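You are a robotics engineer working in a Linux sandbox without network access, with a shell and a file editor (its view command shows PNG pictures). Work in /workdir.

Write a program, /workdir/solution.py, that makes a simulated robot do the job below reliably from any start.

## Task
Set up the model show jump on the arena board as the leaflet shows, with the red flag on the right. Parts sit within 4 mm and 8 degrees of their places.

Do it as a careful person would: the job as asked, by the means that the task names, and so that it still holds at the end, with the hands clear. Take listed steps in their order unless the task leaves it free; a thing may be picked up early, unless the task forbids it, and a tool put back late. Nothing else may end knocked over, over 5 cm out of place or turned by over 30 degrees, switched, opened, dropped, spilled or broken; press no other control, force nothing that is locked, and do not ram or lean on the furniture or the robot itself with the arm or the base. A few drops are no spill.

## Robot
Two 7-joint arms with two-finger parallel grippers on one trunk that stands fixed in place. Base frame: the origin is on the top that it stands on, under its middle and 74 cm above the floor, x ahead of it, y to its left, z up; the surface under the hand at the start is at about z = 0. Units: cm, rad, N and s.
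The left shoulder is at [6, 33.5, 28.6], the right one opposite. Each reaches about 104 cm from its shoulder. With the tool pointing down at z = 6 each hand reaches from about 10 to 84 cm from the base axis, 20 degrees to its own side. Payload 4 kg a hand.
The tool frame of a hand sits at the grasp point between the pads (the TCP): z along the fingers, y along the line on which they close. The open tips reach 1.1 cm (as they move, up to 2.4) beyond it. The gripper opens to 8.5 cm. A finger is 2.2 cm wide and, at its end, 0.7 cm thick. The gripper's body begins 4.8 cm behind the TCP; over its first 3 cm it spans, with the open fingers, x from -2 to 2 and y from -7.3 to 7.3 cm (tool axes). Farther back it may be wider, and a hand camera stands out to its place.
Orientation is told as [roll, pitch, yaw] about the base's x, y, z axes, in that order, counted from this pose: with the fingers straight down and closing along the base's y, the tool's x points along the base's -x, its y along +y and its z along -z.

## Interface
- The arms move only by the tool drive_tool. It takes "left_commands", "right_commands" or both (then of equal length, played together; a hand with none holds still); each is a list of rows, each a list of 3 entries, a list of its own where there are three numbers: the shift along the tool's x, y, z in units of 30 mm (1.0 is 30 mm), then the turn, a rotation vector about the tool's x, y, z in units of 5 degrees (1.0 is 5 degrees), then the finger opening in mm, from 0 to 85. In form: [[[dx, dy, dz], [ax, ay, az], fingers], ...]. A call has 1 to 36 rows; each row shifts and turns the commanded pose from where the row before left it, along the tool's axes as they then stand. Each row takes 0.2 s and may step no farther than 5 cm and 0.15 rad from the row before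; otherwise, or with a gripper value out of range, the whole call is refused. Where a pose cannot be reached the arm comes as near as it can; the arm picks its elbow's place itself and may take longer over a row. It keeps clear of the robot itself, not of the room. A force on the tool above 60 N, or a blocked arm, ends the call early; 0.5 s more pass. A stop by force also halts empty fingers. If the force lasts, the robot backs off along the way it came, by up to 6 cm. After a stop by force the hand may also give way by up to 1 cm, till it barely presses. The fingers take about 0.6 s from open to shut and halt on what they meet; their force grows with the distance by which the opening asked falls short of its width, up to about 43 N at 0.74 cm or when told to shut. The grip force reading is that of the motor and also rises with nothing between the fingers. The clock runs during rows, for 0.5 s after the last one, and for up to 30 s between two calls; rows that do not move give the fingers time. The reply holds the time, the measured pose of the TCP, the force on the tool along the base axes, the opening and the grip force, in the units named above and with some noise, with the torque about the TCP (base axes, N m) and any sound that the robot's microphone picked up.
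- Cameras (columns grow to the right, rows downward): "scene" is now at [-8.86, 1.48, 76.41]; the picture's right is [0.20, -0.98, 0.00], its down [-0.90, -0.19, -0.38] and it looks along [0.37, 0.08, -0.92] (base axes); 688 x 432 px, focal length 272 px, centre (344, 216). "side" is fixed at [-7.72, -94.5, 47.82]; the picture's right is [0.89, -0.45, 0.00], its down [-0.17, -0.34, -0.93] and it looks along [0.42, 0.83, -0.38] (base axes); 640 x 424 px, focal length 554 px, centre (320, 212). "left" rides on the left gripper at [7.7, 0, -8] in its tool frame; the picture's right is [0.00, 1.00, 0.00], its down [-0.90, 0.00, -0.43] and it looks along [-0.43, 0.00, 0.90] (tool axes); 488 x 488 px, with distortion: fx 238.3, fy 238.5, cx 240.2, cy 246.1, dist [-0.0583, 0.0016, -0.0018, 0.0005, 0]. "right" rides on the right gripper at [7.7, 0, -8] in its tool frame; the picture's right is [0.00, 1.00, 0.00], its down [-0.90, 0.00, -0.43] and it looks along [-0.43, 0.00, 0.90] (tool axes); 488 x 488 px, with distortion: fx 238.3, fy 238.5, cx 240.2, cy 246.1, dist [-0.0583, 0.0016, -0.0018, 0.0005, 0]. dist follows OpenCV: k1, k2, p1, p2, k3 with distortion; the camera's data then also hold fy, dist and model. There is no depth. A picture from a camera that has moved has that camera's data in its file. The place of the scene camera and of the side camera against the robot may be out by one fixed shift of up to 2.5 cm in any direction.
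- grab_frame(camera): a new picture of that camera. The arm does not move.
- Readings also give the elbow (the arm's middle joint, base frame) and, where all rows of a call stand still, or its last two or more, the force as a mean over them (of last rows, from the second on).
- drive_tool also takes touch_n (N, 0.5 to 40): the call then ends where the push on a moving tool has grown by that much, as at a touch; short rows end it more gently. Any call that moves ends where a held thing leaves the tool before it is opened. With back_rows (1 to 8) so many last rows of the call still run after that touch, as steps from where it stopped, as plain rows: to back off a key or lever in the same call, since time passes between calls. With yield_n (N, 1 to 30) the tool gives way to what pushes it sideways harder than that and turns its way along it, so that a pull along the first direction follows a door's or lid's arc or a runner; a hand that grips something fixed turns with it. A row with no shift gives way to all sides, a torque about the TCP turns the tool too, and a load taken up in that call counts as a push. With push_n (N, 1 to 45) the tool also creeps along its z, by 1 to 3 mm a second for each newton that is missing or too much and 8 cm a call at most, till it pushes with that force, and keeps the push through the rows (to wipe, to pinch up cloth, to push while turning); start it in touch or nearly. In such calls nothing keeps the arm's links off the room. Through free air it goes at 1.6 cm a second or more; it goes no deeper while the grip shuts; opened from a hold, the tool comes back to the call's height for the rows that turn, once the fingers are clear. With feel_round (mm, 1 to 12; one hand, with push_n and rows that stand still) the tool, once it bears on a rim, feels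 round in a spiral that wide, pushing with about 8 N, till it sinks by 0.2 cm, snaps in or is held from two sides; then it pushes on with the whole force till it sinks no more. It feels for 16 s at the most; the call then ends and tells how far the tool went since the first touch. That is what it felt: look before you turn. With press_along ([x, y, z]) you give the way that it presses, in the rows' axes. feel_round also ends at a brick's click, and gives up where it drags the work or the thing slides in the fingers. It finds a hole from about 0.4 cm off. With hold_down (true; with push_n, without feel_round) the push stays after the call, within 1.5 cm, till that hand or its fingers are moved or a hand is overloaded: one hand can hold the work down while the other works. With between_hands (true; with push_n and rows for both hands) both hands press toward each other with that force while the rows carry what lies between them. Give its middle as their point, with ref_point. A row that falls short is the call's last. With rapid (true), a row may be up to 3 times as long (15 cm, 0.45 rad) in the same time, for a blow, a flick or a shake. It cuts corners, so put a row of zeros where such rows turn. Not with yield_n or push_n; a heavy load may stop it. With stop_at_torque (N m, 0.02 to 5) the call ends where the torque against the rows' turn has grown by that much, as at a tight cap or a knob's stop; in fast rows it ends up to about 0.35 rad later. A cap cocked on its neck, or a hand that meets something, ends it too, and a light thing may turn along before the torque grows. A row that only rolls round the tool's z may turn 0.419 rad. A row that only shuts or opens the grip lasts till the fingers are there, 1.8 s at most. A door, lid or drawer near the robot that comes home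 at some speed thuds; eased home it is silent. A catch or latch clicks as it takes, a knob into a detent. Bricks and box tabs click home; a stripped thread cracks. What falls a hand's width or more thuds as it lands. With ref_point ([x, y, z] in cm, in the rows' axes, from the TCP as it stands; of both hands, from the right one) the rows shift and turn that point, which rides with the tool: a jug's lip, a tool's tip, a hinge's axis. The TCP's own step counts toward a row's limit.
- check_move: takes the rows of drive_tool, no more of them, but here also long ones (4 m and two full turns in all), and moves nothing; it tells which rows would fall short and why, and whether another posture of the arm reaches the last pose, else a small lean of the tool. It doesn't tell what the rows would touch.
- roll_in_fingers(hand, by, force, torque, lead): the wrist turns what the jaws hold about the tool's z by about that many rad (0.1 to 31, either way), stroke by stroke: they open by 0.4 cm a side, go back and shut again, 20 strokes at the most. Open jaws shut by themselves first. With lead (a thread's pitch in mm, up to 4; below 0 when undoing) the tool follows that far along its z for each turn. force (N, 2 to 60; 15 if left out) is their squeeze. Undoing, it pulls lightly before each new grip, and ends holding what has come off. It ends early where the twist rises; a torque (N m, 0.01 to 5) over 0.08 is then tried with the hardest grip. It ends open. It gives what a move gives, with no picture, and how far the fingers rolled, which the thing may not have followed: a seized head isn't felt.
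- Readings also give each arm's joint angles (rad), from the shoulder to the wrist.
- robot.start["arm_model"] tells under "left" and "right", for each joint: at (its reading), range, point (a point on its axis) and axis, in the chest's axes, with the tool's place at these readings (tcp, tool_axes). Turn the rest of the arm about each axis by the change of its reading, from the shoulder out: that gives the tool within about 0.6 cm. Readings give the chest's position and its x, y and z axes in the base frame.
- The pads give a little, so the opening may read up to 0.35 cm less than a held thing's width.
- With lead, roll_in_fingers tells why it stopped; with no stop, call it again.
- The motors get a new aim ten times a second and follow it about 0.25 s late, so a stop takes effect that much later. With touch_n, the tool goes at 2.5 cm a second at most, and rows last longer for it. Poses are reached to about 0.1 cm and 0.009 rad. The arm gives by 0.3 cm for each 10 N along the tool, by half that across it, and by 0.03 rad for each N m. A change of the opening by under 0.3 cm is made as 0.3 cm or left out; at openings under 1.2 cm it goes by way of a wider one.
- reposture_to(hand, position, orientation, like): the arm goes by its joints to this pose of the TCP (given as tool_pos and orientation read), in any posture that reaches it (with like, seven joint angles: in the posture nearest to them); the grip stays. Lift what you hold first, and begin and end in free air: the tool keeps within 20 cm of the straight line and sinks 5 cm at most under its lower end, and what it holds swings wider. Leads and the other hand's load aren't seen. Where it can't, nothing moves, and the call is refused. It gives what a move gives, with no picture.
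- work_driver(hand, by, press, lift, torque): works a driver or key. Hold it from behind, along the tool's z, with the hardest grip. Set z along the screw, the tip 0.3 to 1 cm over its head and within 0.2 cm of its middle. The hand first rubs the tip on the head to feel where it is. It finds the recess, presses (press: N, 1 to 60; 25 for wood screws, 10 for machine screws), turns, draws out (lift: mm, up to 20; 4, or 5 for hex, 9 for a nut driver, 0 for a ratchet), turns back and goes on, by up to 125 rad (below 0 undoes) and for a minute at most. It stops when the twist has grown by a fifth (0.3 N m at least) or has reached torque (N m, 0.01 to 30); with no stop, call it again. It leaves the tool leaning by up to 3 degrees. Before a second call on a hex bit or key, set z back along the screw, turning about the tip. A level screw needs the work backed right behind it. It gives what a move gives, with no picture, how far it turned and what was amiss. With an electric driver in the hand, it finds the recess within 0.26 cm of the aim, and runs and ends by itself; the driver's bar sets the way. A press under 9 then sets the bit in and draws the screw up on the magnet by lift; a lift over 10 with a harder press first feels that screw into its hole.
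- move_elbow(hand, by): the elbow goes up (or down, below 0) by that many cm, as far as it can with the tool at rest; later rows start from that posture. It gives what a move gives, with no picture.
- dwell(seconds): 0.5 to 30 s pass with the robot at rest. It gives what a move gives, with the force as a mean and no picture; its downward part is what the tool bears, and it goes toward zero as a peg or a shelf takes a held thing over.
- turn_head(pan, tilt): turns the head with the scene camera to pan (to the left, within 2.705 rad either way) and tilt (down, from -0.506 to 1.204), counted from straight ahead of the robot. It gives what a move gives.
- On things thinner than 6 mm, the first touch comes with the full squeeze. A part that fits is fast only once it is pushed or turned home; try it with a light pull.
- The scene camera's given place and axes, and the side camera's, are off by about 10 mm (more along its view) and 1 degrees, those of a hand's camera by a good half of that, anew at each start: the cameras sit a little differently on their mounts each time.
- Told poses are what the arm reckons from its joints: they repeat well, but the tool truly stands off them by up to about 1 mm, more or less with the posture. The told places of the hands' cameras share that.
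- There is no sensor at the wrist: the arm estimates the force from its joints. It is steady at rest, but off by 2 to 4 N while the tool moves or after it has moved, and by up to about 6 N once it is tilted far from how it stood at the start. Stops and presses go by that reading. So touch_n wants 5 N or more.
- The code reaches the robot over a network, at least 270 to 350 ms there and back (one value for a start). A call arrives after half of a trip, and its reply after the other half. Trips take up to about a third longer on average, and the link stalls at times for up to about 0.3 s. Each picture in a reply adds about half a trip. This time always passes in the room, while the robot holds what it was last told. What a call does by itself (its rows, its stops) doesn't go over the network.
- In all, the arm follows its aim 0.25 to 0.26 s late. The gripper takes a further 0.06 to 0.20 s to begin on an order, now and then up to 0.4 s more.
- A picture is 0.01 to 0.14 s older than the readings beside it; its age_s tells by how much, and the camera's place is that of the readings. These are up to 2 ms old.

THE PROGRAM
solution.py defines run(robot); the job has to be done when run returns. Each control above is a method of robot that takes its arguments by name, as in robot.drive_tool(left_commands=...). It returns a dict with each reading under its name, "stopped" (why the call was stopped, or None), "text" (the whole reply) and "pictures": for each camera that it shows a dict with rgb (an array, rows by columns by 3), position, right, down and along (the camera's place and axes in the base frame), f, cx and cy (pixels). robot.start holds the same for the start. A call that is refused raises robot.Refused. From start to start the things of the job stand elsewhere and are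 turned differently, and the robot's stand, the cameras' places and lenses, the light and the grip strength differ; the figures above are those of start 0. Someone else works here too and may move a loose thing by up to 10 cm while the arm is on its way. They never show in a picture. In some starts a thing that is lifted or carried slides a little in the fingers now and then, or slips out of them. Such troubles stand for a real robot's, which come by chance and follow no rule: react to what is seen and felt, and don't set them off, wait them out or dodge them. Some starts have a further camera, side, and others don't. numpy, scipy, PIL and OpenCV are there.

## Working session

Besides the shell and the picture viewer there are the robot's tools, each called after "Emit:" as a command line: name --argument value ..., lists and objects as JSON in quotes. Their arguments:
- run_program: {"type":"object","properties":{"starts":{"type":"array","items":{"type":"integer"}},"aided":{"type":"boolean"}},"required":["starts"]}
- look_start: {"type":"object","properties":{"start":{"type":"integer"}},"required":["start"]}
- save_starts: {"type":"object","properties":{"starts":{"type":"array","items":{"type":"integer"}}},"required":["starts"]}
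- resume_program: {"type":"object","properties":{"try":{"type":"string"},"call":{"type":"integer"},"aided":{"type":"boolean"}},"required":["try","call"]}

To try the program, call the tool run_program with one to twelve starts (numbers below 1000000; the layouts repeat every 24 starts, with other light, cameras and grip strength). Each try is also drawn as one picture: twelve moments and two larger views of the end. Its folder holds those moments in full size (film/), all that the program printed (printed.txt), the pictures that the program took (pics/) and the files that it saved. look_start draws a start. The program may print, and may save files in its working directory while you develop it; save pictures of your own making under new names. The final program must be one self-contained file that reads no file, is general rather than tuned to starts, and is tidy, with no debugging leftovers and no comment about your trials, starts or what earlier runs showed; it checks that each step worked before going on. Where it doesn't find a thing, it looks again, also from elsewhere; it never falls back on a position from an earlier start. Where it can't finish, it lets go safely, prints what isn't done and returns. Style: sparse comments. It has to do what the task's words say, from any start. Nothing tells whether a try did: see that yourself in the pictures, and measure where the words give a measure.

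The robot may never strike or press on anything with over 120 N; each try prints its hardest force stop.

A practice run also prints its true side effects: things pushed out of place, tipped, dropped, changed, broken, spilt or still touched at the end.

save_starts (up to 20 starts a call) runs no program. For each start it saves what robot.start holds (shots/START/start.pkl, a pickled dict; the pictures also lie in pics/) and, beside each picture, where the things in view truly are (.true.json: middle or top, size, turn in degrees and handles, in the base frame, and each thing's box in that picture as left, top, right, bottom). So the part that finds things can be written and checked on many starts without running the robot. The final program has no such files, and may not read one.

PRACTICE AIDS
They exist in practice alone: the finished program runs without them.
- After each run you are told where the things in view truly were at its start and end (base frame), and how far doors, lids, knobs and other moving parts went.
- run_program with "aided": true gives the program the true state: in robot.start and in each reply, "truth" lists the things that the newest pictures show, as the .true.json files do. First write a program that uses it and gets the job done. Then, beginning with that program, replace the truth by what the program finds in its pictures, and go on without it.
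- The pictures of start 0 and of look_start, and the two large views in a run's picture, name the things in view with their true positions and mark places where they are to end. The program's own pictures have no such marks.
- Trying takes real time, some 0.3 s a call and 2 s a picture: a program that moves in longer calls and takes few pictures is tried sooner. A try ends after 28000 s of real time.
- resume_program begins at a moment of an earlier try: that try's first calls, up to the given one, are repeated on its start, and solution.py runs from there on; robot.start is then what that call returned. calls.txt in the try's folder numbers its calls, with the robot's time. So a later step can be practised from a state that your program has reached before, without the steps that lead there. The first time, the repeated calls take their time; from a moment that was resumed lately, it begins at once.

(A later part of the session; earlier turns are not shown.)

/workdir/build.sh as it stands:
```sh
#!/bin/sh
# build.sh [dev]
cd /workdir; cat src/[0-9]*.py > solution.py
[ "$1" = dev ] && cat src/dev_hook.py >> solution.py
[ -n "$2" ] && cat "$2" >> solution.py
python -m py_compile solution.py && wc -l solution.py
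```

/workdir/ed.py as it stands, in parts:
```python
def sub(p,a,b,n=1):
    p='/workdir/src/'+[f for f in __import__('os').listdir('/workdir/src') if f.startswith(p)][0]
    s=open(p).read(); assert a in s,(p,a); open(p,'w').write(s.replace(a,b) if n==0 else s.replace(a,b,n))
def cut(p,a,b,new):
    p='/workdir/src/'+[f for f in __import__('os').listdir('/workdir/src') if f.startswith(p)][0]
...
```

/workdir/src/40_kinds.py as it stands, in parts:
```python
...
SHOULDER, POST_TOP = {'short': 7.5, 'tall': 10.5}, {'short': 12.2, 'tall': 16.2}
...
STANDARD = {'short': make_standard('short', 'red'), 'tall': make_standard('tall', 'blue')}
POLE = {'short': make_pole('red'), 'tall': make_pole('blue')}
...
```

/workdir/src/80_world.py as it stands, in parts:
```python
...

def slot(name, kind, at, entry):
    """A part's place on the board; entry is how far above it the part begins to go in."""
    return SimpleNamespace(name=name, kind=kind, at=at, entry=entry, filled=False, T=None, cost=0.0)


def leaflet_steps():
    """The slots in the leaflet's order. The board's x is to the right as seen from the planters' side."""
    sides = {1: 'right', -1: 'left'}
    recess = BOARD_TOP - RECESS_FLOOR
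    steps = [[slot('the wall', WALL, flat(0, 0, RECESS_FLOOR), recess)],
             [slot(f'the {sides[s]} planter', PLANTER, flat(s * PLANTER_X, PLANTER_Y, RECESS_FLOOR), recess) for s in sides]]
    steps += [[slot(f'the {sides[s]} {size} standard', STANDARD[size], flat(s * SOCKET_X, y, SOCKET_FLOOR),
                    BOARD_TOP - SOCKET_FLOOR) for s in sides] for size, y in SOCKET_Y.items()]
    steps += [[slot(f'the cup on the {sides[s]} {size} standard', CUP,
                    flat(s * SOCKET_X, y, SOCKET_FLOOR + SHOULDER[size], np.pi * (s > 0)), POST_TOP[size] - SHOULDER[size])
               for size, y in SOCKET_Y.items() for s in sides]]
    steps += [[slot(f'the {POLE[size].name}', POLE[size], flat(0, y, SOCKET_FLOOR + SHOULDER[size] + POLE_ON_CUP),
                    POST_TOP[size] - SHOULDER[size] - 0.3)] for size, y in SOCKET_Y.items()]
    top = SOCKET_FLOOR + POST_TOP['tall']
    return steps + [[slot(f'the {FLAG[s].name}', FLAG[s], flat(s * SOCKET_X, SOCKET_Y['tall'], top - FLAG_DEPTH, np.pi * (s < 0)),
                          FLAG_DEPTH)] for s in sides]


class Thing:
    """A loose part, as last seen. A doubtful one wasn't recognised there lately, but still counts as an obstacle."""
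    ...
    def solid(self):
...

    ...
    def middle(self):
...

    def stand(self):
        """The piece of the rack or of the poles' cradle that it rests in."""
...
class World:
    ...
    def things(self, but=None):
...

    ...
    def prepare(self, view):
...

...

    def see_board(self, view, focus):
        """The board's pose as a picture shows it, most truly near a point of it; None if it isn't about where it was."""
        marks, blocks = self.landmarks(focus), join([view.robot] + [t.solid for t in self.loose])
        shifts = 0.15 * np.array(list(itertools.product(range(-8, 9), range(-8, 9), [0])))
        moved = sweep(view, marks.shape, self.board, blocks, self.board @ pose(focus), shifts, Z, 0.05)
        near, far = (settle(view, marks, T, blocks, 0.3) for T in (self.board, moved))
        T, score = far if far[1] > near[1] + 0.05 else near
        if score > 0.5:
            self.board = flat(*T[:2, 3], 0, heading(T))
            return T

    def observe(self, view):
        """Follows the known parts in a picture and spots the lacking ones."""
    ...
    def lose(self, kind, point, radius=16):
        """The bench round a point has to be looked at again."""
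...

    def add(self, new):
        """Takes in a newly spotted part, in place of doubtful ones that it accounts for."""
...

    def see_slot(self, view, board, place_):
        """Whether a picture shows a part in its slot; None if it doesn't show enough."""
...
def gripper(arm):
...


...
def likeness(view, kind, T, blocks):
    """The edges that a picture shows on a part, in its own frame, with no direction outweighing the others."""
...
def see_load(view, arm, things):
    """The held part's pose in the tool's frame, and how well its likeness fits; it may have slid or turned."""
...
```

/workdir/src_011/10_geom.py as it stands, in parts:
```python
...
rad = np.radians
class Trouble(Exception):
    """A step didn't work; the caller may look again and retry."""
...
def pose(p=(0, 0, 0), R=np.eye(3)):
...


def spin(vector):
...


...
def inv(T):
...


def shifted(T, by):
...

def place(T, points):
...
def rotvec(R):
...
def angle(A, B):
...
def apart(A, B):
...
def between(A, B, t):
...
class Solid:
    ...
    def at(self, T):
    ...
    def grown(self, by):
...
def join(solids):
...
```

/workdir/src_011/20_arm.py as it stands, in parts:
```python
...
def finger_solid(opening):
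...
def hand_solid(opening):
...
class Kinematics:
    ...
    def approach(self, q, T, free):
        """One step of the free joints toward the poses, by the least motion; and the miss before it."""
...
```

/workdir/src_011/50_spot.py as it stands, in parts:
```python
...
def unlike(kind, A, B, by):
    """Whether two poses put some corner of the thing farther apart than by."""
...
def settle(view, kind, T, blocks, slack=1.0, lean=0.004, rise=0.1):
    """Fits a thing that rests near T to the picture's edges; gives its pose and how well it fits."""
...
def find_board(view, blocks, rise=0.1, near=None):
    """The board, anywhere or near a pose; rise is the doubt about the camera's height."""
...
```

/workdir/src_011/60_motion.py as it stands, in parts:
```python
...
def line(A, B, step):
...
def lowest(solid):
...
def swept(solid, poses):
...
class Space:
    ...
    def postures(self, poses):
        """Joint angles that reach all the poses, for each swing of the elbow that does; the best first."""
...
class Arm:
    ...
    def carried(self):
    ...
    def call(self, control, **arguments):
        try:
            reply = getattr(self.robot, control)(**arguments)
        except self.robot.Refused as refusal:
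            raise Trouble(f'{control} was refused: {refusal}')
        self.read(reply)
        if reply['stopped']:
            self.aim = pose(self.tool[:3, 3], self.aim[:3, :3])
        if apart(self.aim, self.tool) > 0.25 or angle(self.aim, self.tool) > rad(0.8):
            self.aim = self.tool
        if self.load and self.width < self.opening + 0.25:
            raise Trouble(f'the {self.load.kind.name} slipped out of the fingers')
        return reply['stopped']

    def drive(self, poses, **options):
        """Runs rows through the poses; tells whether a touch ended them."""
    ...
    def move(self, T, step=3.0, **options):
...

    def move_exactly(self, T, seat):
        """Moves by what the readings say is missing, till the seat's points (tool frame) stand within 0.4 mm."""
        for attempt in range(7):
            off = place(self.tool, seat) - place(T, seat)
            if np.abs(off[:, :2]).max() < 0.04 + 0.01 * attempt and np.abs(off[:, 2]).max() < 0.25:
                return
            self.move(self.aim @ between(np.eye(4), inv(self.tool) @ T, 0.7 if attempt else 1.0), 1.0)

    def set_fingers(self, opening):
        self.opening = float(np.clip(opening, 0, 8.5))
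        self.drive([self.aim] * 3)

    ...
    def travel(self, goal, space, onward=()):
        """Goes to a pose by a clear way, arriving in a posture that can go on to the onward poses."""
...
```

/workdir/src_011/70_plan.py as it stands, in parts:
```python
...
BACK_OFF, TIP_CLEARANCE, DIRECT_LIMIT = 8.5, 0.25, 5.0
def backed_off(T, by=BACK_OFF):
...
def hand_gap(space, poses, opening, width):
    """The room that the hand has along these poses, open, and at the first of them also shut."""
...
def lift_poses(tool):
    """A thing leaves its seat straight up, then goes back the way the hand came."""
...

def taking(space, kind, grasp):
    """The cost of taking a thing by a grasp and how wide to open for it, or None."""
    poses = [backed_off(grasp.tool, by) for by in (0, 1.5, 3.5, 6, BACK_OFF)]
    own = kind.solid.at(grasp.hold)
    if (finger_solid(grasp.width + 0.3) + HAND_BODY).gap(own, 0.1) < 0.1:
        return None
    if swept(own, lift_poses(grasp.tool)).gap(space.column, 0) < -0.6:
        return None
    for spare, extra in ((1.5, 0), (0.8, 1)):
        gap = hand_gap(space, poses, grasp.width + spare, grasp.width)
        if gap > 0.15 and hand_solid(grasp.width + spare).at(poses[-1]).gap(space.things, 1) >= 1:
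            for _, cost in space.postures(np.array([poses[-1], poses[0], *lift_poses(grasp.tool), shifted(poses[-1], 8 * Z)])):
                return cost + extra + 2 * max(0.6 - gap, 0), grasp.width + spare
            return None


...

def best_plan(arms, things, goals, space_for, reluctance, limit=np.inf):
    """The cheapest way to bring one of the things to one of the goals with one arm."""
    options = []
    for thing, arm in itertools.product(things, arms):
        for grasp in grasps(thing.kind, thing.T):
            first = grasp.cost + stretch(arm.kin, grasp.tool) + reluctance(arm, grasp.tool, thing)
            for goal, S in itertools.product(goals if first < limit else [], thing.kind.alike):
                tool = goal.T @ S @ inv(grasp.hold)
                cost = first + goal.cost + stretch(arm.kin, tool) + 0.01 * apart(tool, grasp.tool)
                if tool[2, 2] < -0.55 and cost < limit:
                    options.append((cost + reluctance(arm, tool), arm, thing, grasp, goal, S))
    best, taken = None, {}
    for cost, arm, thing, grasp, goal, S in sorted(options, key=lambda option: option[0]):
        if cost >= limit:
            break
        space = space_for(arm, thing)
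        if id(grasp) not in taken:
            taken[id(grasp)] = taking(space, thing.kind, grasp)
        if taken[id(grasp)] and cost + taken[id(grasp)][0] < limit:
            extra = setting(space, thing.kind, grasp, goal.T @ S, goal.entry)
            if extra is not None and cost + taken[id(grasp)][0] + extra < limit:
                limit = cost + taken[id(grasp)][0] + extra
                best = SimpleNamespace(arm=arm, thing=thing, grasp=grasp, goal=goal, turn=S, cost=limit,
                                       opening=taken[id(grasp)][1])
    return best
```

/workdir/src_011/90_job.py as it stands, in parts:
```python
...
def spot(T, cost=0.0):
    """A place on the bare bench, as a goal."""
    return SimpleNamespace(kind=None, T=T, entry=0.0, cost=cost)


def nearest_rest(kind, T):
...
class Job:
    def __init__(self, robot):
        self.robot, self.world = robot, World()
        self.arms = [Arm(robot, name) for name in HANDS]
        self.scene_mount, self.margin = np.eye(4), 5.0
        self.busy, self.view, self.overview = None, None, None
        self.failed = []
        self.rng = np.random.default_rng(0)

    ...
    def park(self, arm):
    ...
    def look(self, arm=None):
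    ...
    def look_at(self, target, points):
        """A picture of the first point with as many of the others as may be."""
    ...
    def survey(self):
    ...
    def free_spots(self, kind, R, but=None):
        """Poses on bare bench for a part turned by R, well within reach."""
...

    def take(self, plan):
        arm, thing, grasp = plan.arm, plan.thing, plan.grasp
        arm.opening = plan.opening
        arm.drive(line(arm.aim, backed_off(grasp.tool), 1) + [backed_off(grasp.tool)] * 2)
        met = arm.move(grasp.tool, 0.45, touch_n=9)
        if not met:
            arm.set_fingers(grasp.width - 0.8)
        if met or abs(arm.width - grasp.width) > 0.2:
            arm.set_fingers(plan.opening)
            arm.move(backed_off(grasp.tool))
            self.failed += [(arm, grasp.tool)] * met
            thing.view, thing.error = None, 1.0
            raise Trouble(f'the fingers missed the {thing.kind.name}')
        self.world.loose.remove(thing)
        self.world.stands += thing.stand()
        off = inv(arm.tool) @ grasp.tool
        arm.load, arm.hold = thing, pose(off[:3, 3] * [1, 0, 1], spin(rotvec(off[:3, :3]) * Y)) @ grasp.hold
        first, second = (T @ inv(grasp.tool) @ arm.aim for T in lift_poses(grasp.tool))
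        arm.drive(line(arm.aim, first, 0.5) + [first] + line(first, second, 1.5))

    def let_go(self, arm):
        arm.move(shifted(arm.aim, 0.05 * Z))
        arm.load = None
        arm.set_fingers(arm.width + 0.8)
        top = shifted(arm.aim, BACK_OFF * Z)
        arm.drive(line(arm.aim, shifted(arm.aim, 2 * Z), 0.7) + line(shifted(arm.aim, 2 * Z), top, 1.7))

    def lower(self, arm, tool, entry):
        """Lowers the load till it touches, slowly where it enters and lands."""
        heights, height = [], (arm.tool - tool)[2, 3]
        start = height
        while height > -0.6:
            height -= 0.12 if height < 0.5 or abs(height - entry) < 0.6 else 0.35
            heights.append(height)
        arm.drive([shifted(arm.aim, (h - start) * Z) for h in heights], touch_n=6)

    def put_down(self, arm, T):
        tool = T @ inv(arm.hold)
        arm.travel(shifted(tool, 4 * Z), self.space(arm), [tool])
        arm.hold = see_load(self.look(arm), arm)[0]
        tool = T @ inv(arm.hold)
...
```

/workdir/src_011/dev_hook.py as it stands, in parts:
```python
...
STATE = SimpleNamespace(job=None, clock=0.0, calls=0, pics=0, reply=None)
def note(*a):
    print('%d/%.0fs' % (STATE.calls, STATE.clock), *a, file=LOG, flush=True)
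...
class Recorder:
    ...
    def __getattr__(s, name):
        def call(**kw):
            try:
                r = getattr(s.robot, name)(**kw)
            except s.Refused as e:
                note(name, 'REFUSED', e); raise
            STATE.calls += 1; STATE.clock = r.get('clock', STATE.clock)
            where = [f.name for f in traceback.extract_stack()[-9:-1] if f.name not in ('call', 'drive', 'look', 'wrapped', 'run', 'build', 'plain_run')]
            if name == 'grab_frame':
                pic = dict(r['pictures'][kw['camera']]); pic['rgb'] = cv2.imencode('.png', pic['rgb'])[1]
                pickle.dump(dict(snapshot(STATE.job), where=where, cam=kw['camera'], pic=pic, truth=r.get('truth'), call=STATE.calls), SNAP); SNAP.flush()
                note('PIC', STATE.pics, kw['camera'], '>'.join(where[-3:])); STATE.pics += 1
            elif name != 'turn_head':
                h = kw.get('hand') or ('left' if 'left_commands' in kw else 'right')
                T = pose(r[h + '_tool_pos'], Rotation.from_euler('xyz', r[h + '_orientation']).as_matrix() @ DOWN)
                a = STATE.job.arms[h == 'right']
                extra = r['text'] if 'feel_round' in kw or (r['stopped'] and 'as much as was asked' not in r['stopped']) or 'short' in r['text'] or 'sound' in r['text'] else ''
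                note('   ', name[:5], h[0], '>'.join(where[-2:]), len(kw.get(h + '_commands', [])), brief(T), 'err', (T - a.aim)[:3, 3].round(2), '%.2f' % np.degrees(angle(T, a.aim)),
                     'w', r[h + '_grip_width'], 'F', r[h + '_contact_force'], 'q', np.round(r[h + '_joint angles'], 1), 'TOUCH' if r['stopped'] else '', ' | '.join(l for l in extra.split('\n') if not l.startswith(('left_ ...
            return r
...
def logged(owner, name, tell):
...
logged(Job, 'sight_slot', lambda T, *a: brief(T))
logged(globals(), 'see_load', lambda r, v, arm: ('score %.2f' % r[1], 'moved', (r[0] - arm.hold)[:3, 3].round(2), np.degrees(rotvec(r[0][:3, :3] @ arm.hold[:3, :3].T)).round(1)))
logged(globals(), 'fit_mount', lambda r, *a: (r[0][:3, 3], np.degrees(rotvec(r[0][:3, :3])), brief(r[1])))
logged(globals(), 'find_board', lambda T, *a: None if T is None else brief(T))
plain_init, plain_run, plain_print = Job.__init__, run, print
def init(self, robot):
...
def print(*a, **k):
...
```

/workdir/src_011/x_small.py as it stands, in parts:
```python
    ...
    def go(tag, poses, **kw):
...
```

View /workdir/start0/pics/000_scene.png

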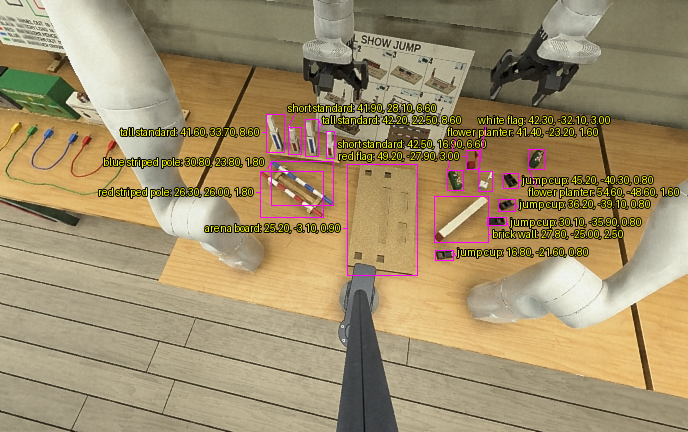

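```bash
cd /workdir; ls runs; cat ed.py; cat snaplib.py; cat fake.py; cat fk.sh
```

```text
003_start2
004_start16
005_start16
006_start16
007_start16
008_start16
009_start16
010_start16
011_start1
011_start16
012_start16

def sub(p,a,b,n=1):
    p='/workdir/src/'+[f for f in __import__('os').listdir('/workdir/src') if f.startswith(p)][0]
    s=open(p).read(); assert a in s,(p,a); open(p,'w').write(s.replace(a,b) if n==0 else s.replace(a,b,n))
def cut(p,a,b,new):
    p='/workdir/src/'+[f for f in __import__('os').listdir('/workdir/src') if f.startswith(p)][0]
    s=open(p).read(); i=s.index(a); j=s.index(b,i+1) if b else len(s); open(p,'w').write(s[:i]+new+s[j:])
from truthlib import *
KINDS={k.name:k for k in KIT}
def run_dir(r): return sorted(glob.glob('/workdir/runs/%03d_*'%r))[0] if isinstance(r,int) else r
def load_snaps(r):
    out=[]; f=open(run_dir(r)+'/snaps.pkl','rb'); start=pickle.load(f)
    while True:
        try: out.append(pickle.load(f))
        except Exception: break
    return start,out
class Stub:
    class Refused(Exception): pass
    def __init__(s,start,sn): s.start=start; s.sn=sn
    def grab_frame(s,camera):
        pic=dict(s.sn['pic']); pic['rgb']=cv2.imdecode(pic['rgb'],-1); return {'pictures':{camera:pic}}
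def restore(start,sn,mounts=None):
    job=Job(Stub(start,sn)); w=job.world
    w.board,w.house,w.leaflet,w.unseen=sn['board'],sn['house'],sn['leaflet'],sn['unseen']; w.stands=[Solid(*s) for s in sn['stands']]
    w.loose=[Thing(KINDS[k],T,e) for k,T,e,d in sn['loose']]
    for t,l in zip(w.loose,sn['loose']): t.doubt=l[3]
    for s in w.slots: s.filled=s.name in sn['filled']
    w.fallen={KINDS[k] for k in sn['fallen']}; job.scene_mount=(mounts or sn)['scene_mount']; job.margin=sn['margin']
    for a in job.arms:
        d=sn['arms'][a.name]
        for k in ('tool','aim','q','width','opening','mount','hold'): setattr(a,k,d[k])
        if mounts: a.mount=mounts['arms'][a.name]['mount']
        a.load=d['load'] and Thing(KINDS[d['load']],np.eye(4),0)
        if w.house is not None: job.choose_rest(a)
        if sn['busy']==a.name: job.busy=a
    arm=None if sn['cam']=='scene' else job.arms[sn['cam']=='right']
    return job,arm,job.look(arm)
def truth_of(sn):
    return [(kind_of(t['name']),true_pose(t),t) for t in sn['truth'] or [] if kind_of(t['name']) and 'centre' in t]
def maps_im(v):
    pal=np.array([(0,0,255),(0,200,0),(255,0,0),(255,255,255),(0,0,0),(90,160,190),(60,120,170)],float)
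    c=v.colours[...,:7]; im=(c@pal)/np.maximum(c.sum(2,keepdims=True),1)
    im[~v.clear]=im[~v.clear]*0.5+np.array([100,0,100])*0.5
    return im.astype(np.uint8)
def rgb_im(v): return v.rgb[...,::-1].astype(np.uint8).copy()
def fitsize(im,w,h):
    k=min(w/im.shape[1],h/im.shape[0]); r=cv2.resize(im,None,fx=k,fy=k,interpolation=cv2.INTER_AREA if k<1 else cv2.INTER_CUBIC)[:h,:w]
    o=np.zeros((h,w,3),np.uint8); o[:r.shape[0],:r.shape[1]]=r; return o
def draw(im,v,items,col=(255,255,0)):
    for k,T in items:
        for u in shown_edges(v,k.shape,inv(v.T)@T,None)[1]: im[int(round(u[1])),int(round(u[0]))]=col
    return im
"""Kinematic stand-in: tests planning and routes with the true layout."""
from truthlib import *
import truthlib, devlib
SM=pickle.load(open('/workdir/startmounts.pkl','rb'))
class Fake:
    class Refused(Exception): pass
    def __init__(s,n):
        s.start,s.tr=load_start(n); s.kin=kin_of(s.start); s.st={k:v for k,v in s.start.items() if k!='pictures'}
        s.T={h:tool_of(s.st,h) for h in HANDS}; s.clock=0; s.nrep=0; s.job=None; s.minroom=9
    def put(s,h,T,q):
        s.T[h]=T; s.st[h+'_tool_pos']=T[:3,3].tolist(); s.st[h+'_orientation']=Rotation.from_matrix(T[:3,:3]@DOWN).as_euler('xyz').tolist(); s.st[h+'_joint angles']=q.tolist()
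    def drive_tool(s,**kw):
        h='left' if 'left_commands' in kw else 'right'; rows=kw[h+'_commands']; assert 1<=len(rows)<=36
        T=s.T[h]; P=[]
        for d,a,g in rows:
            assert np.linalg.norm(d)*3<=5.0 and np.linalg.norm(a)*rad(5)<=0.15,(d,a)
            T=T@pose(np.array(d)*3,spin(np.array(a)*rad(5))); P.append(T)
        q=s.kin[h].follow(np.array(s.st[h+'_joint angles']),P); r=s.kin[h].room(q).min(); s.minroom=min(s.minroom,r)
        s.put(h,T,q[-1]); s.clock+=0.2*len(rows)+0.9
        s.st[h+'_grip_width']=max(g/10,s.width.get(h,0)); s.st['stopped']=None
        return s.st
    width={}
    def reposture_to(s,hand,position,orientation,like):
        s.clock+=1+np.abs(np.array(like)-s.st[hand+'_joint angles']).max()/0.33; s.nrep+=1
        s.put(hand,pose(position,Rotation.from_euler('xyz',orientation).as_matrix()@DOWN),np.array(like)); return s.st
def layout(f,n):
    things={}
    for c in f.tr:
        for t in f.tr[c]:
            if 'centre' in t and kind_of(t['name']): things[(t['name'],tuple(np.round(t['centre'],0)))]=t
    return [(kind_of(t['name']),true_pose(t)) for t in things.values()]
def make(n):
    f=Fake(n); f.width={}; job=Job(f); w=job.world
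    for k,T in layout(f,n):
        if k is BOARD: w.board=T
        else:
            if k not in POLE.values() and k not in STANDARD.values(): T[2,3]=0
            w.loose.append(Thing(k,T,0.1))
    v=View(f.start['pictures']['scene'],SM[n,'scene']); v.robot=robot_solids(f.start,f.kin,'scene').grown(0.6)
    w.see_room(v); job.overview=v
    job.margin=1.2
    for a in job.arms: job.choose_rest(a)
    return f,job
def carry(f,job,plan,log):
    arm,tool=plan.arm,plan.grasp.tool; w=job.world
    job.use(arm); arm.opening=max(plan.opening,5)
    arm.travel(backed_off(tool),job.space(arm),[tool]+lift_poses(tool))
    f.width[arm.name]=plan.grasp.width; job.take(plan)
    g=plan.goal; t=g.T@plan.turn@inv(arm.hold)
    arm.travel(shifted(t,(g.entry+3)*Z),job.space(arm),[t]); arm.move(t)
    kind=arm.load.kind; arm.width=plan.grasp.width
    job.let_go(arm); f.width[arm.name]=0
    if g.kind: g.filled=True
    else: w.loose.append(Thing(kind,g.T@plan.turn,0.1))
def test(n,verbose=False):
    f,job=make(n); w=job.world; log=[]; t00=time.time()
    job.busy=job.arms[0]
    for a in job.arms: job.park(a)
    log.append('rest %s'%[a.rest.T[:2,3].round() for a in job.arms][1])
    for it in range(40):
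        slots=next(filter(None,([s for s in st if not s.filled] for st in w.steps)),None)
        if slots is None: break
        t0=time.time()
        try:
            plan=job.choose([t for t in w.loose if t.kind is slots[0].kind],slots)
            tilt=np.degrees(np.arccos(-plan.grasp.tool[2,2]))
            tag='%s%s:%s%.0f'%(plan.thing.kind.name.split()[-1][:4],'' if plan.goal.kind else '>STAGE',plan.arm.name[0],tilt)+('(c%.1f)'%plan.cost if plan.cost>3 else '')
            log.append(tag); r0=f.nrep
            carry(f,job,plan,log)
            if f.nrep>r0: log[-1]+='*'
            if time.time()-t0>6: log[-1]+='[%.0fs]'%(time.time()-t0)
        except Trouble as e:
            log.append('TROUBLE %s'%e); break
    print(n,'done' if slots is None else 'FAIL','sim %.0f cpu %.0f room %.2f'%(f.clock,time.time()-t00,f.minroom),' '.join(log),flush=True)
    return f,job
if __name__=='__main__':
    for n in (map(int,sys.argv[1:]) if sys.argv[1:] else range(24)): test(n)
export OMP_NUM_THREADS=1 OPENBLAS_NUM_THREADS=1; (timeout 570 python fake.py 0 1 2 3 4 5 6 7 8 9 10 11 > v/f1.txt 2>&1 &  timeout 570 python fake.py 12 13 14 15 16 17 18 19 20 21 22 23 > v/f2.txt 2>&1; wait); cat v/f1.txt v/f2.txt
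```

```bash
cd /workdir && cp -r src src_012 && cat > v/e1.py <<'EOF'
import sys; sys.path.insert(0,'/workdir')
from ed import *
# motion
sub('60',"""        if apart(self.aim, self.tool) > 0.25 or angle(self.aim, self.tool) > rad(0.8):
            self.aim = self.tool
""","""        astray = apart(self.aim, self.tool) > 0.25 or angle(self.aim, self.tool) > rad(0.8)
        self.aim = between(self.aim, self.tool, 1.0 if astray else 0.3)
""")
cut('60',"    def move_exactly","    def set_fingers","")
# plan
cut('70',"def taking","def best_plan",'''def clears_own(kind, grasp, opening):
    """Whether the open hand slides on and off the thing without touching it."""
    hand = swept(hand_solid(opening), [pose(-by * Z) for by in (0, 1, 2, 3.5, 5)]) + finger_solid(grasp.width + 0.3)
    return hand.gap(kind.solid.at(grasp.hold), 0.1) >= 0.1


def taking(space, kind, grasp):
    """The cost of taking a thing by a grasp and how wide to open for it, or None."""
    poses = [backed_off(grasp.tool, by) for by in (0, 1.5, 3.5, 6, BACK_OFF)]
    if swept(kind.solid.at(grasp.hold), lift_poses(grasp.tool)).gap(space.column, 0) < -0.6:
        return None
    for spare, extra in ((1.5, 0), (0.8, 1)):
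        opening = grasp.width + spare
        gap = hand_gap(space, poses, opening, grasp.width) if clears_own(kind, grasp, opening) else -1.0
        if gap > 0.15 and hand_solid(opening).at(poses[-1]).gap(space.things, 1) >= 1:
            for _, cost in space.postures(np.array([poses[-1], poses[0], *lift_poses(grasp.tool), shifted(poses[-1], 8 * Z)])):
                return cost + extra + 2 * max(0.6 - gap, 0), opening
            return None


def setting(space, kind, grasp, goal, hover):
    """The cost of setting a thing that is held by a grasp down at a goal, or None."""
    tool = goal @ inv(grasp.hold)
    down = [shifted(tool, by * Z) for by in (0, 1.2, 2.5, 4.5, 7, hover + 2)]
    away = [backed_off(tool, by) for by in (1.5, 3.5, 6, BACK_OFF)]
    gap = hand_gap(space, down + away, grasp.width + 0.8, grasp.width)
    if gap > 0.12 and swept(kind.solid.at(grasp.hold), down).gap(space.column, 0) > -0.6:
        for _, cost in space.postures(np.array([down[-1], tool, away[-1], shifted(tool, 15 * Z), shifted(away[-1], 7 * Z)])):
            return cost + 2 * max(0.25 - gap, 0)


''')
sub('70',"goal.T @ S, goal.entry)","goal.T @ S, goal.hover)")
# world
sub('80','''def slot(name, kind, at, entry):
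    """A part's place on the board; entry is how far above it the part begins to go in."""
    return SimpleNamespace(name=name, kind=kind, at=at, entry=entry, filled=False, T=None, cost=0.0)
''','''def slot(name, kind, at, entry, hover=None):
    """A part's place on the board. It begins to go in at entry above that, and is in free air at hover."""
    return SimpleNamespace(name=name, kind=kind, at=at, entry=entry, hover=hover or entry + 3, filled=False, T=None, cost=0.0)
''')
sub('80',"""                    POST_TOP[size] - SHOULDER[size] - 0.3)] for size""","""                    1.3, POST_TOP[size] - SHOULDER[size] + 1.5)] for size""")
# job
sub('90',"SimpleNamespace(kind=None, T=T, entry=0.0, cost=cost)","SimpleNamespace(kind=None, T=T, hover=4.0, cost=cost)")
sub('90',"self.failed = []","self.failed, self.unsure = [], []")
cut('90',"    def take(self, plan)",None,'''    def take(self, plan):
        """Grips a part, learns from a picture how it sits in the fingers and what it looks like there, and lifts it."""
        arm, thing, grasp = plan.arm, plan.thing, plan.grasp
        arm.opening = plan.opening
        arm.drive(line(arm.aim, backed_off(grasp.tool), 1) + [backed_off(grasp.tool)] * 2)
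        met, fit = arm.move(grasp.tool, 0.45, touch_n=9), 0
        if not met:
            arm.set_fingers(grasp.width - 0.8)
        if not met and abs(arm.width - grasp.width) < 0.25:
            off = inv(arm.tool) @ grasp.tool
            hold = pose(off[:3, 3] * [1, 0, 1], spin(rotvec(off[:3, :3]) * Y)) @ grasp.hold
            view, blocks = self.look(arm), join([gripper(arm)] + thing.stand())
            hold, fit = fit_hold(view, arm, hold, [thing.kind.shape], blocks)
        if fit < 0.35:
            arm.set_fingers(plan.opening)
            arm.move(backed_off(grasp.tool))
            self.failed.append((arm, grasp.tool))
            thing.view, thing.error = None, 1.0
            raise Trouble(f'the fingers missed the {thing.kind.name}')
        thing.likeness = likeness(view, thing.kind, arm.tool @ hold, blocks)
        self.world.loose.remove(thing)
        self.world.stands += thing.stand()
        arm.load, arm.hold = thing, hold
        first, second = (T @ inv(grasp.tool) @ arm.aim for T in lift_poses(grasp.tool))
        arm.drive(line(arm.aim, first, 0.5) + [first] + line(first, second, 1.5))

    def let_go(self, arm):
        arm.move(shifted(arm.aim, 0.05 * Z))
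        arm.load = None
        arm.set_fingers(arm.width + 0.8)
        clear = backed_off(arm.aim, 2)
        arm.drive(line(arm.aim, clear, 0.7) + line(clear, backed_off(arm.aim), 1.7))

    def lower(self, arm, tool, entry):
        """Lowers the load toward a tool pose, slowly where it enters and lands; tells whether it touched."""
        foot = place(arm.hold, arm.load.kind.foot)
        if angle(arm.tool, tool) < min(rad(0.8), 0.04 / np.linalg.norm(foot - foot.mean(0), axis=1).max()):
            tool = shifted(arm.tool, place(tool, foot.mean(0)) - place(arm.tool, foot.mean(0)))
        aim = tool @ inv(arm.tool) @ arm.aim
        heights = [(arm.aim - aim)[2, 3]]
        while heights[-1] > -0.6:
            heights.append(heights[-1] - (0.12 if heights[-1] < 0.5 or abs(heights[-1] - entry) < 0.6 else 0.35))
        poses = [shifted(aim, height * Z) for height in heights]
        return arm.drive(line(arm.aim, poses[0], 0.5) + poses, touch_n=6)

    def put_down(self, arm, T):
        for _ in range(2):
            tool = T @ inv(arm.hold)
            arm.travel(shifted(tool, 4 * Z), self.space(arm), [tool])
            hold, fit = see_load(self.look(arm), arm, self.world.things())
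            arm.hold = hold if fit > 0.4 else arm.hold
            if angle(tool, T @ inv(arm.hold)) < rad(3):
                break
        self.lower(arm, T @ inv(arm.hold), 0.0)
        thing = Thing(arm.load.kind, T, 0.5)
        self.world.loose.append(thing)
        self.let_go(arm)
        self.world.observe(self.look(arm))

    def sight_slot(self, arm, goal, turn):
        """The tool pose that would seat the load, from one picture of both it and the board."""
        view = self.look(arm)
        hold, fit = see_load(view, arm, self.world.things())
        if fit < 0.4:
            raise Trouble(f"the {arm.load.kind.name} wasn't made out in the fingers")
        arm.hold = hold
        view.robot += arm.load.kind.solid.at(arm.tool @ hold).grown(0.15)
        board = self.world.see_board(view, goal.at[:3, 3] + goal.entry * Z)
        if board is None:
            raise Trouble("the board wasn't where it had been")
        return board @ goal.at @ turn @ inv(hold)

    def poise(self, arm, goal, turn, tool):
        """Brings the load just over its slot, looking till it stands right; gives the tool pose that would seat it."""
        for _ in range(4):
            if setting(self.space(arm), goal.kind, SimpleNamespace(hold=arm.hold, width=arm.width), tool @ arm.hold, 0) is None:
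                if unlike(goal.kind, arm.hold, self.planned, 0.3):
                    raise Trouble(f'the {goal.kind.name} has slid too far in the fingers')
            over = shifted(tool, (goal.entry + 0.9) * Z)
            short = (lowest(goal.kind.solid.at(over @ arm.hold)) - lowest(goal.kind.solid.at(arm.tool @ arm.hold)))
            up = shifted(arm.aim, max(short, 0) * Z)
            across = shifted(over, max(-short, 0) * Z)
            arm.drive(line(arm.aim, up, 0.5) + line(up, across, 1.0) + line(across, over, 0.7), touch_n=9)
            before, tool = tool, self.sight_slot(arm, goal, turn)
            if not unlike(goal.kind, before @ arm.hold, tool @ arm.hold, 0.4) and apart(arm.tool, over) < 0.4:
                return tool
        raise Trouble(f"the {goal.kind.name} didn't come to rest over its place")

    def standing_off(self, arm, tool):
        """How far the load's foot is above the seat that a tool pose gives it, and how far beside it."""
        foot = place(arm.hold, arm.load.kind.foot)
        off = place(arm.tool, foot) - place(tool, foot)
        return min(off[:, 2].max(), off[:, 2].mean() + 0.15), np.linalg.norm(off[:, :2].mean(0))

    def fit_in(self, plan):
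        arm, goal, turn, world = plan.arm, plan.goal, plan.turn, self.world
        self.planned = plan.grasp.hold
        tool = world.board @ goal.at @ turn @ inv(arm.hold)
        for _ in range(3):
            arm.travel(shifted(tool, goal.hover * Z), self.space(arm), [tool])
            self.unsure = [goal] + [s for s in world.slots if s.filled]
            before, tool = tool, self.sight_slot(arm, goal, turn)
            if apart(before, tool) < 1.5:
                break
        home = min(0.45, 0.55 * goal.entry)
        for attempt in range(7):
            tool = self.poise(arm, goal, turn, tool)
            aside = spin(2.4 * attempt * Z) @ X * 0.04 * np.sqrt(max(attempt - 1, 0))
            touched = self.lower(arm, shifted(tool, aside), goal.entry)
            tool = self.sight_slot(arm, goal, turn)
            above, beside = self.standing_off(arm, tool)
            stuck = above < goal.entry - 0.45
            if above > home and goal.kind not in POLE.values() and (stuck or attempt > 1 and goal.kind not in STANDARD.values()):
                feel = {} if stuck else {'feel_round': 2}
                arm.drive([arm.aim] * 4, push_n=9, press_along=(-arm.aim[2, :3]).tolist(), **feel)
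                tool = self.sight_slot(arm, goal, turn)
                above, beside = self.standing_off(arm, tool)
            if touched and above < home and beside < 0.35:
                self.let_go(arm)
                goal.filled, self.unsure = True, []
                self.inspect([goal], self.look(arm))
                return
            if not touched:
                break
        self.failed += [(arm, tool), (arm, plan.grasp.tool)]
        raise Trouble(f"{goal.name} didn't go home")

    def inspect(self, slots, view=None):
        """Checks in pictures whether slots are filled; tells whether all is as believed, and corrects what isn't."""
        world, open_, against = self.world, list(slots), {s.name: 0 for s in slots}
        for _ in range(3 + len(slots) // 3):
            if not open_:
                break
            points = np.array([s.at[:3, 3] + (2 * s.kind.middle[2] + 0.7) * Z for s in open_])
            focus = (points[0] + points.mean(0)) / 2
            view = view or self.look_at(place(world.board, focus), place(world.board, points))
            board = view and world.see_board(view, focus, anew=True)
            for s in list(open_) if board is not None else []:
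                there = world.see_slot(view, board, s)
                against[s.name] = 0 if there == s.filled else against[s.name] + (there is not None)
                if there == s.filled or against[s.name] > 1:
                    open_ = [other for other in open_ if other is not s]
            view = None
        wrong = [s for s in slots if against[s.name]]
        for s in wrong:
            s.filled = not s.filled
            if not s.filled:
                world.fallen.add(s.kind)
                world.lose(s.kind, place(world.board, s.at[:3, 3]))
        return not wrong

    def set_aside(self, arm):
        """Puts the load on bare bench, with the tips as low as they can go."""
        kind, grasp = arm.load.kind, SimpleNamespace(hold=arm.hold, width=arm.width)
        space, spots = self.space(arm), self.free_spots(kind, nearest_rest(kind, arm.tool @ arm.hold))
        for lift, T in itertools.product((0, 0.4, 1.0), spots):
            T = shifted(T, lift * Z)
            if setting(space, kind, grasp, T, 4.0) is not None:
                return self.put_down(arm, T)
        raise Trouble(f'there is no spot to put the {kind.name} down')

    def recover(self):
        """Empties the hands after a trouble, and checks what may have changed on the board."""
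        for arm in self.arms:
            if arm.load and arm.width < arm.opening + 0.25:
                self.world.fallen.add(arm.load.kind)
                self.world.lose(arm.load.kind, arm.tool[:3, 3])
                arm.load = None
            elif arm.load:
                self.set_aside(arm)
        self.inspect(self.unsure)
        self.unsure = []

    def build(self):
        world, troubles = self.world, 0
        for _ in range(80):
            try:
                self.recover()
                slots = next(filter(None, ([s for s in step if not s.filled] for step in world.steps)), None)
                if slots is None:
                    if self.inspect(world.slots):
                        return
                    continue
                plan = self.approach(slots)
                self.take(plan)
                if plan.goal.kind:
                    self.fit_in(plan)
                    troubles = 0
                else:
                    self.put_down(plan.arm, plan.goal.T @ plan.turn)
            except Unfound:
                if self.inspect(slots):
                    raise
            except Trouble as trouble:
                troubles += 1
                if troubles > 8:
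                    raise
                print(f'Trying again: {trouble}.')

    def withdraw(self, arm):
        """Sets down whatever the hand still holds, and clears the bench."""
        try:
            if arm.load:
                arm.move(shifted(arm.aim, -lowest(arm.carried().at(arm.tool)) * Z), 0.3, touch_n=6)
                self.let_go(arm)
            if arm.rest:
                self.park(arm)
        except Trouble as trouble:
            print(f'While withdrawing: {trouble}.')


def run(robot):
    job = Job(robot)
    try:
        job.survey()
        job.build()
    except (Trouble, Unfound) as trouble:
        print(f'Stopping: {trouble}.')
    for arm in job.arms:
        job.withdraw(arm)
    undone = [s.name for s in job.world.slots if not s.filled]
    print('Not done: ' + ', '.join(undone) + '.' if undone else 'The jump is set up.')
''')
sub('80','''    def see_board(self, view, focus):
        """The board's pose as a picture shows it, most truly near a point of it; None if it isn't about where it was."""
''','''    def see_board(self, view, focus, anew=False):
        """The board's pose as a picture shows it, most truly near a point of it; None if it isn't about where it was."""
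''')
sub('80','''        T, score = far if far[1] > near[1] + 0.05 else near
''','''        T, score = far if far[1] > near[1] + 0.05 else near
        if anew and score <= 0.5:
            self.prepare(view)
            T = find_board(view, blocks, 0.1, self.board)
            T, score = (None, 0) if T is None else settle(view, marks, T, blocks, 0.3)
''')
sub('dev_hook',"lambda r, v, arm: (","lambda r, v, arm, *a: (")
sub('dev_hook',"plain_init, plain_run","""logged(globals(), 'likeness', lambda r, *a: len(r.points))
plain_fit_hold = fit_hold
def fit_hold(view, arm, hold, shapes, blocks):
    r = plain_fit_hold(view, arm, hold, shapes, blocks)
    if len(shapes) == 1: note('grip fit %.2f' % r[1], 'moved', (r[0] - hold)[:3, 3].round(2), np.degrees(rotvec(r[0][:3, :3] @ hold[:3, :3].T)).round(1))
    return r
plain_init, plain_run""")
sub('dev_hook',"""            STATE.calls += 1;""","""            if r.get('clock', 0) > MAX_CLOCK: raise SystemExit('dev cap')
            STATE.calls += 1;""")
sub('dev_hook',"def note(*a):","MAX_CLOCK = 1700\ndef note(*a):")
EOF
python v/e1.py && ./build.sh dev && grep -n "take>set_fingers" runs/011_start*/log.txt | cut -c1-170 | sed 's/.*err//' | head -30
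```

```text
2133 solution.py
 [ 0.09 -0.01 -0.01] 0.17 w 2.19 F [-0.4, 1.3, 1.5] q [ 1.1  0.9 -0.8 
 [-0.01 -0.02  0.04] 0.14 w 5.99 F [-0.6, 1.6, 2.2] q [ 0.2  0.8 -0.7
 [-0.1  -0.03 -0.13] 0.30 w 5.99 F [0.4, 1.2, 2.4] q [ 0.4  0.8  
 [-0.09 -0.07 -0.14] 0.41 w 1.4 F [-0.9, 0.5, 2.4] q [-0.3  0.4  0.1
 [-0.01  0.03 -0.05] 0.37 w 1.4 F [-1.7, 1.8, 3.3] q [-1.   0.5 -0.
 [ 0.02 -0.   -0.04] 0.18 w 1.4 F [-0.2, 0.5, 2.6] q [-0.9  0.4 -0.
 [ 0.03  0.01 -0.02] 0.38 w 1.4 F [-1.7, 0.6, 1.6] q [-0.9  0.5 -0.2
 [-0.01 -0.01 -0.06] 0.13 w 1.4 F [-1.3, 1.2, 2.8] q [ 0.   0.4 -0.
 [-0.    0.02 -0.09] 0.18 w 4.29 F [-1.0, 0.3, 2.2] q [ 0.7  0.7 -
 [ 0.07  0.12 -0.07] 0.17 w 4.29 F [-1.7, 0.8, 2.8] q [ 0.4  0.9 -
 [ 0.02  0.11 -0.12] 0.13 w 2.19 F [0.4, 1.5, 2.1] q [ 0.6  1.1 -0.
 [ 0.03 -0.04 -0.07] 0.28 w 2.19 F [-2.2, 0.4, 2.6] q [ 1.   0.7 -
 [-0.02 -0.03 -0.04] 0.26 w 2.19 F [0.0, 2.6, 2.0] q [ 1.1  0.6 -0.
 [0.04 0.05 0.04] 0.16 w 2.19 F [-0.5, 0.7, 4.0] q [ 1.   1.1 -
 [ 0.01 -0.03 -0.11] 0.16 w 2.19 F [-1.2, 0.9, 3.0] q [ 0.7  0.7 -0
 [ 0.01  0.01 -0.06] 0.24 w 2.19 F [-1.7, 3.0, 1.4] q [ 0.7  0.7 -0
 [ 0.03  0.01 -0.08] 0.39 w 2.19 F [-0.9, 0.1, 3.2] q [ 0.7  0.7 -0.
 [ 0.04 -0.01  0.01] 0.24 w 2.2 F [-0.5, -0.5, 1.6] q [-1.   0.5
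 [ 0.01 -0.05 -0.12] 0.29 w 6.01 F [1.1, -0.5, 2.1] q [-0.1  0.8 
 [ 0.09  0.01 -0.06] 0.28 w 6.01 F [0.4, 0.2, 1.9] q [ 0.9  0.8
 [ 0.02 -0.   -0.06] 0.26 w 6.01 F [0.6, -1.1, 1.6] q [ 1.   1. 
 [ 0.02 -0.02 -0.06] 0.12 w 6.01 F [0.6, -0.5, 1.8] q [ 0.9  0.5 -0
 [-0.02  0.   -0.04] 0.24 w 6.01 F [0.0, -0.9, 1.1] q [ 0.9  1.
 [ 0.06  0.03 -0.09] 0.27 w 6.05 F [0.6, -0.2, 0.6] q [ 0.5  0.7 -
 [ 0.02  0.07 -0.05] 0.39 w 6.01 F [-0.7, -1.2, 2.0] q [ 1.1  0.6 
 [ 0.03  0.03 -0.09] 0.27 w 6.01 F [-1.0, -0.6, 2.0] q [ 1.   0.5
 [ 0.01  0.02 -0.04] 0.12 w 6.01 F [0.3, -0.9, 2.4] q [ 1.6  0.7 
 [ 0.03  0.   -0.04] 0.41 w 6.01 F [0.4, -0.8, 1.5] q [ 1.7  0.6  
 [-0.03 -0.05 -0.04] 0.30 w 6.01 F [1.7, -0.1, 2.1] q [ 1.8  0.8  0
 [ 0.09 -0.05 -0.01] 0.35 w 6.01 F [0.5, 0.2, 2.8] q [ 1.7  0.6  0.
```

Emit:
run_program --starts '[16]' --aided true

```text
start 16: the program ran to its end; ended at 1052 s after 403 calls; force stops 0; side effects: none; picture: runs/013_start16/film.png
truly, at the start (base frame, cm): arena board middle [31.0, 2.0, 0.9], turned -90.0 degrees; short standard middle [46.5, 35.2, 6.6], turned -88.0 degrees; jump cup middle [20.1, -19.8, 0.8], turned -61.0 degrees; short standard middle [46.9, 24.0, 6.6], turned -88.0 degrees; jump cup middle [44.6, -5.9, 0.8], turned -56.0 degrees; red striped pole middle [24.7, 39.0, 1.8], turned -91.0 degrees; tall standard middle [46.2, 40.8, 8.6], turned -88.0 degrees; jump cup middle [41.3, -37.2, 0.8], turned 103.0 degrees; tall standard middle [46.7, 29.6, 8.6], turned -88.0 degrees; jump cup middle [31.5, -33.7, 0.8], turned -86.0 degrees; blue striped pole middle [29.7, 39.0, 1.8], turned -91.0 degrees; brick wall middle [24.5, -47.5, 2.5], turned 117.0 degrees; flower planter middle [16.9, -13.0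, 1.6], turned -160.0 degrees; white flag middle [43.2, -12.1, 3.0], turned -80.0 degrees; flower planter middle [48.4, -18.9, 1.6], turned -99.0 degrees; red flag middle [58.2, -29.8, 3.0], turned 46.0 degrees
truly, at the end (base frame, cm): arena board middle [31.1, 2.1, 0.9], turned -91.0 degrees; short standard middle [31.0, -11.5, 6.7], turned 179.0 degrees; jump cup middle [31.0, -10.4, 8.9], turned 89.0 degrees; short standard middle [31.3, 15.6, 6.7], turned 180.0 degrees; jump cup middle [37.2, -10.4, 11.9], turned 90.0 degrees; red striped pole middle [31.1, 2.1, 9.1], turned -91.0 degrees; tall standard middle [37.2, -11.5, 8.7], turned -90.0 degrees; jump cup middle [31.2, 14.5, 8.9], turned -90.0 degrees; tall standard middle [37.4, 15.5, 8.7], turned 89.0 degrees; jump cup middle [37.5, 14.4, 11.9], turned -90.0 degrees; blue striped pole middle [37.4, 2.1, 12.1], turned -91.0 degrees; brick wall middle [31.1, 2.0, 3.8], turned 89.0 degrees; flower planter middle [25.7, 7.1, 2.9], turned -91.0 degrees; white flag middle [37.5, 16.5, 18.4], turned 89.0 degrees; flower planter middle [25.6, -2.9, 2.9], turned -91.0 degrees; red flag middle [37.2, -12.5, 18.4], turned -91.0 degrees
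Trying again: the fingers missed the short standard.
Trying again: the fingers missed the short standard.
Trying again: the fingers missed the short standard.
Trying again: the fingers missed the short standard.
Trying again: the fingers missed the short standard.
Trying again: the fingers missed the short standard.
The jump is set up.
sim 1052 s, real 916 s, 133 pictures
```

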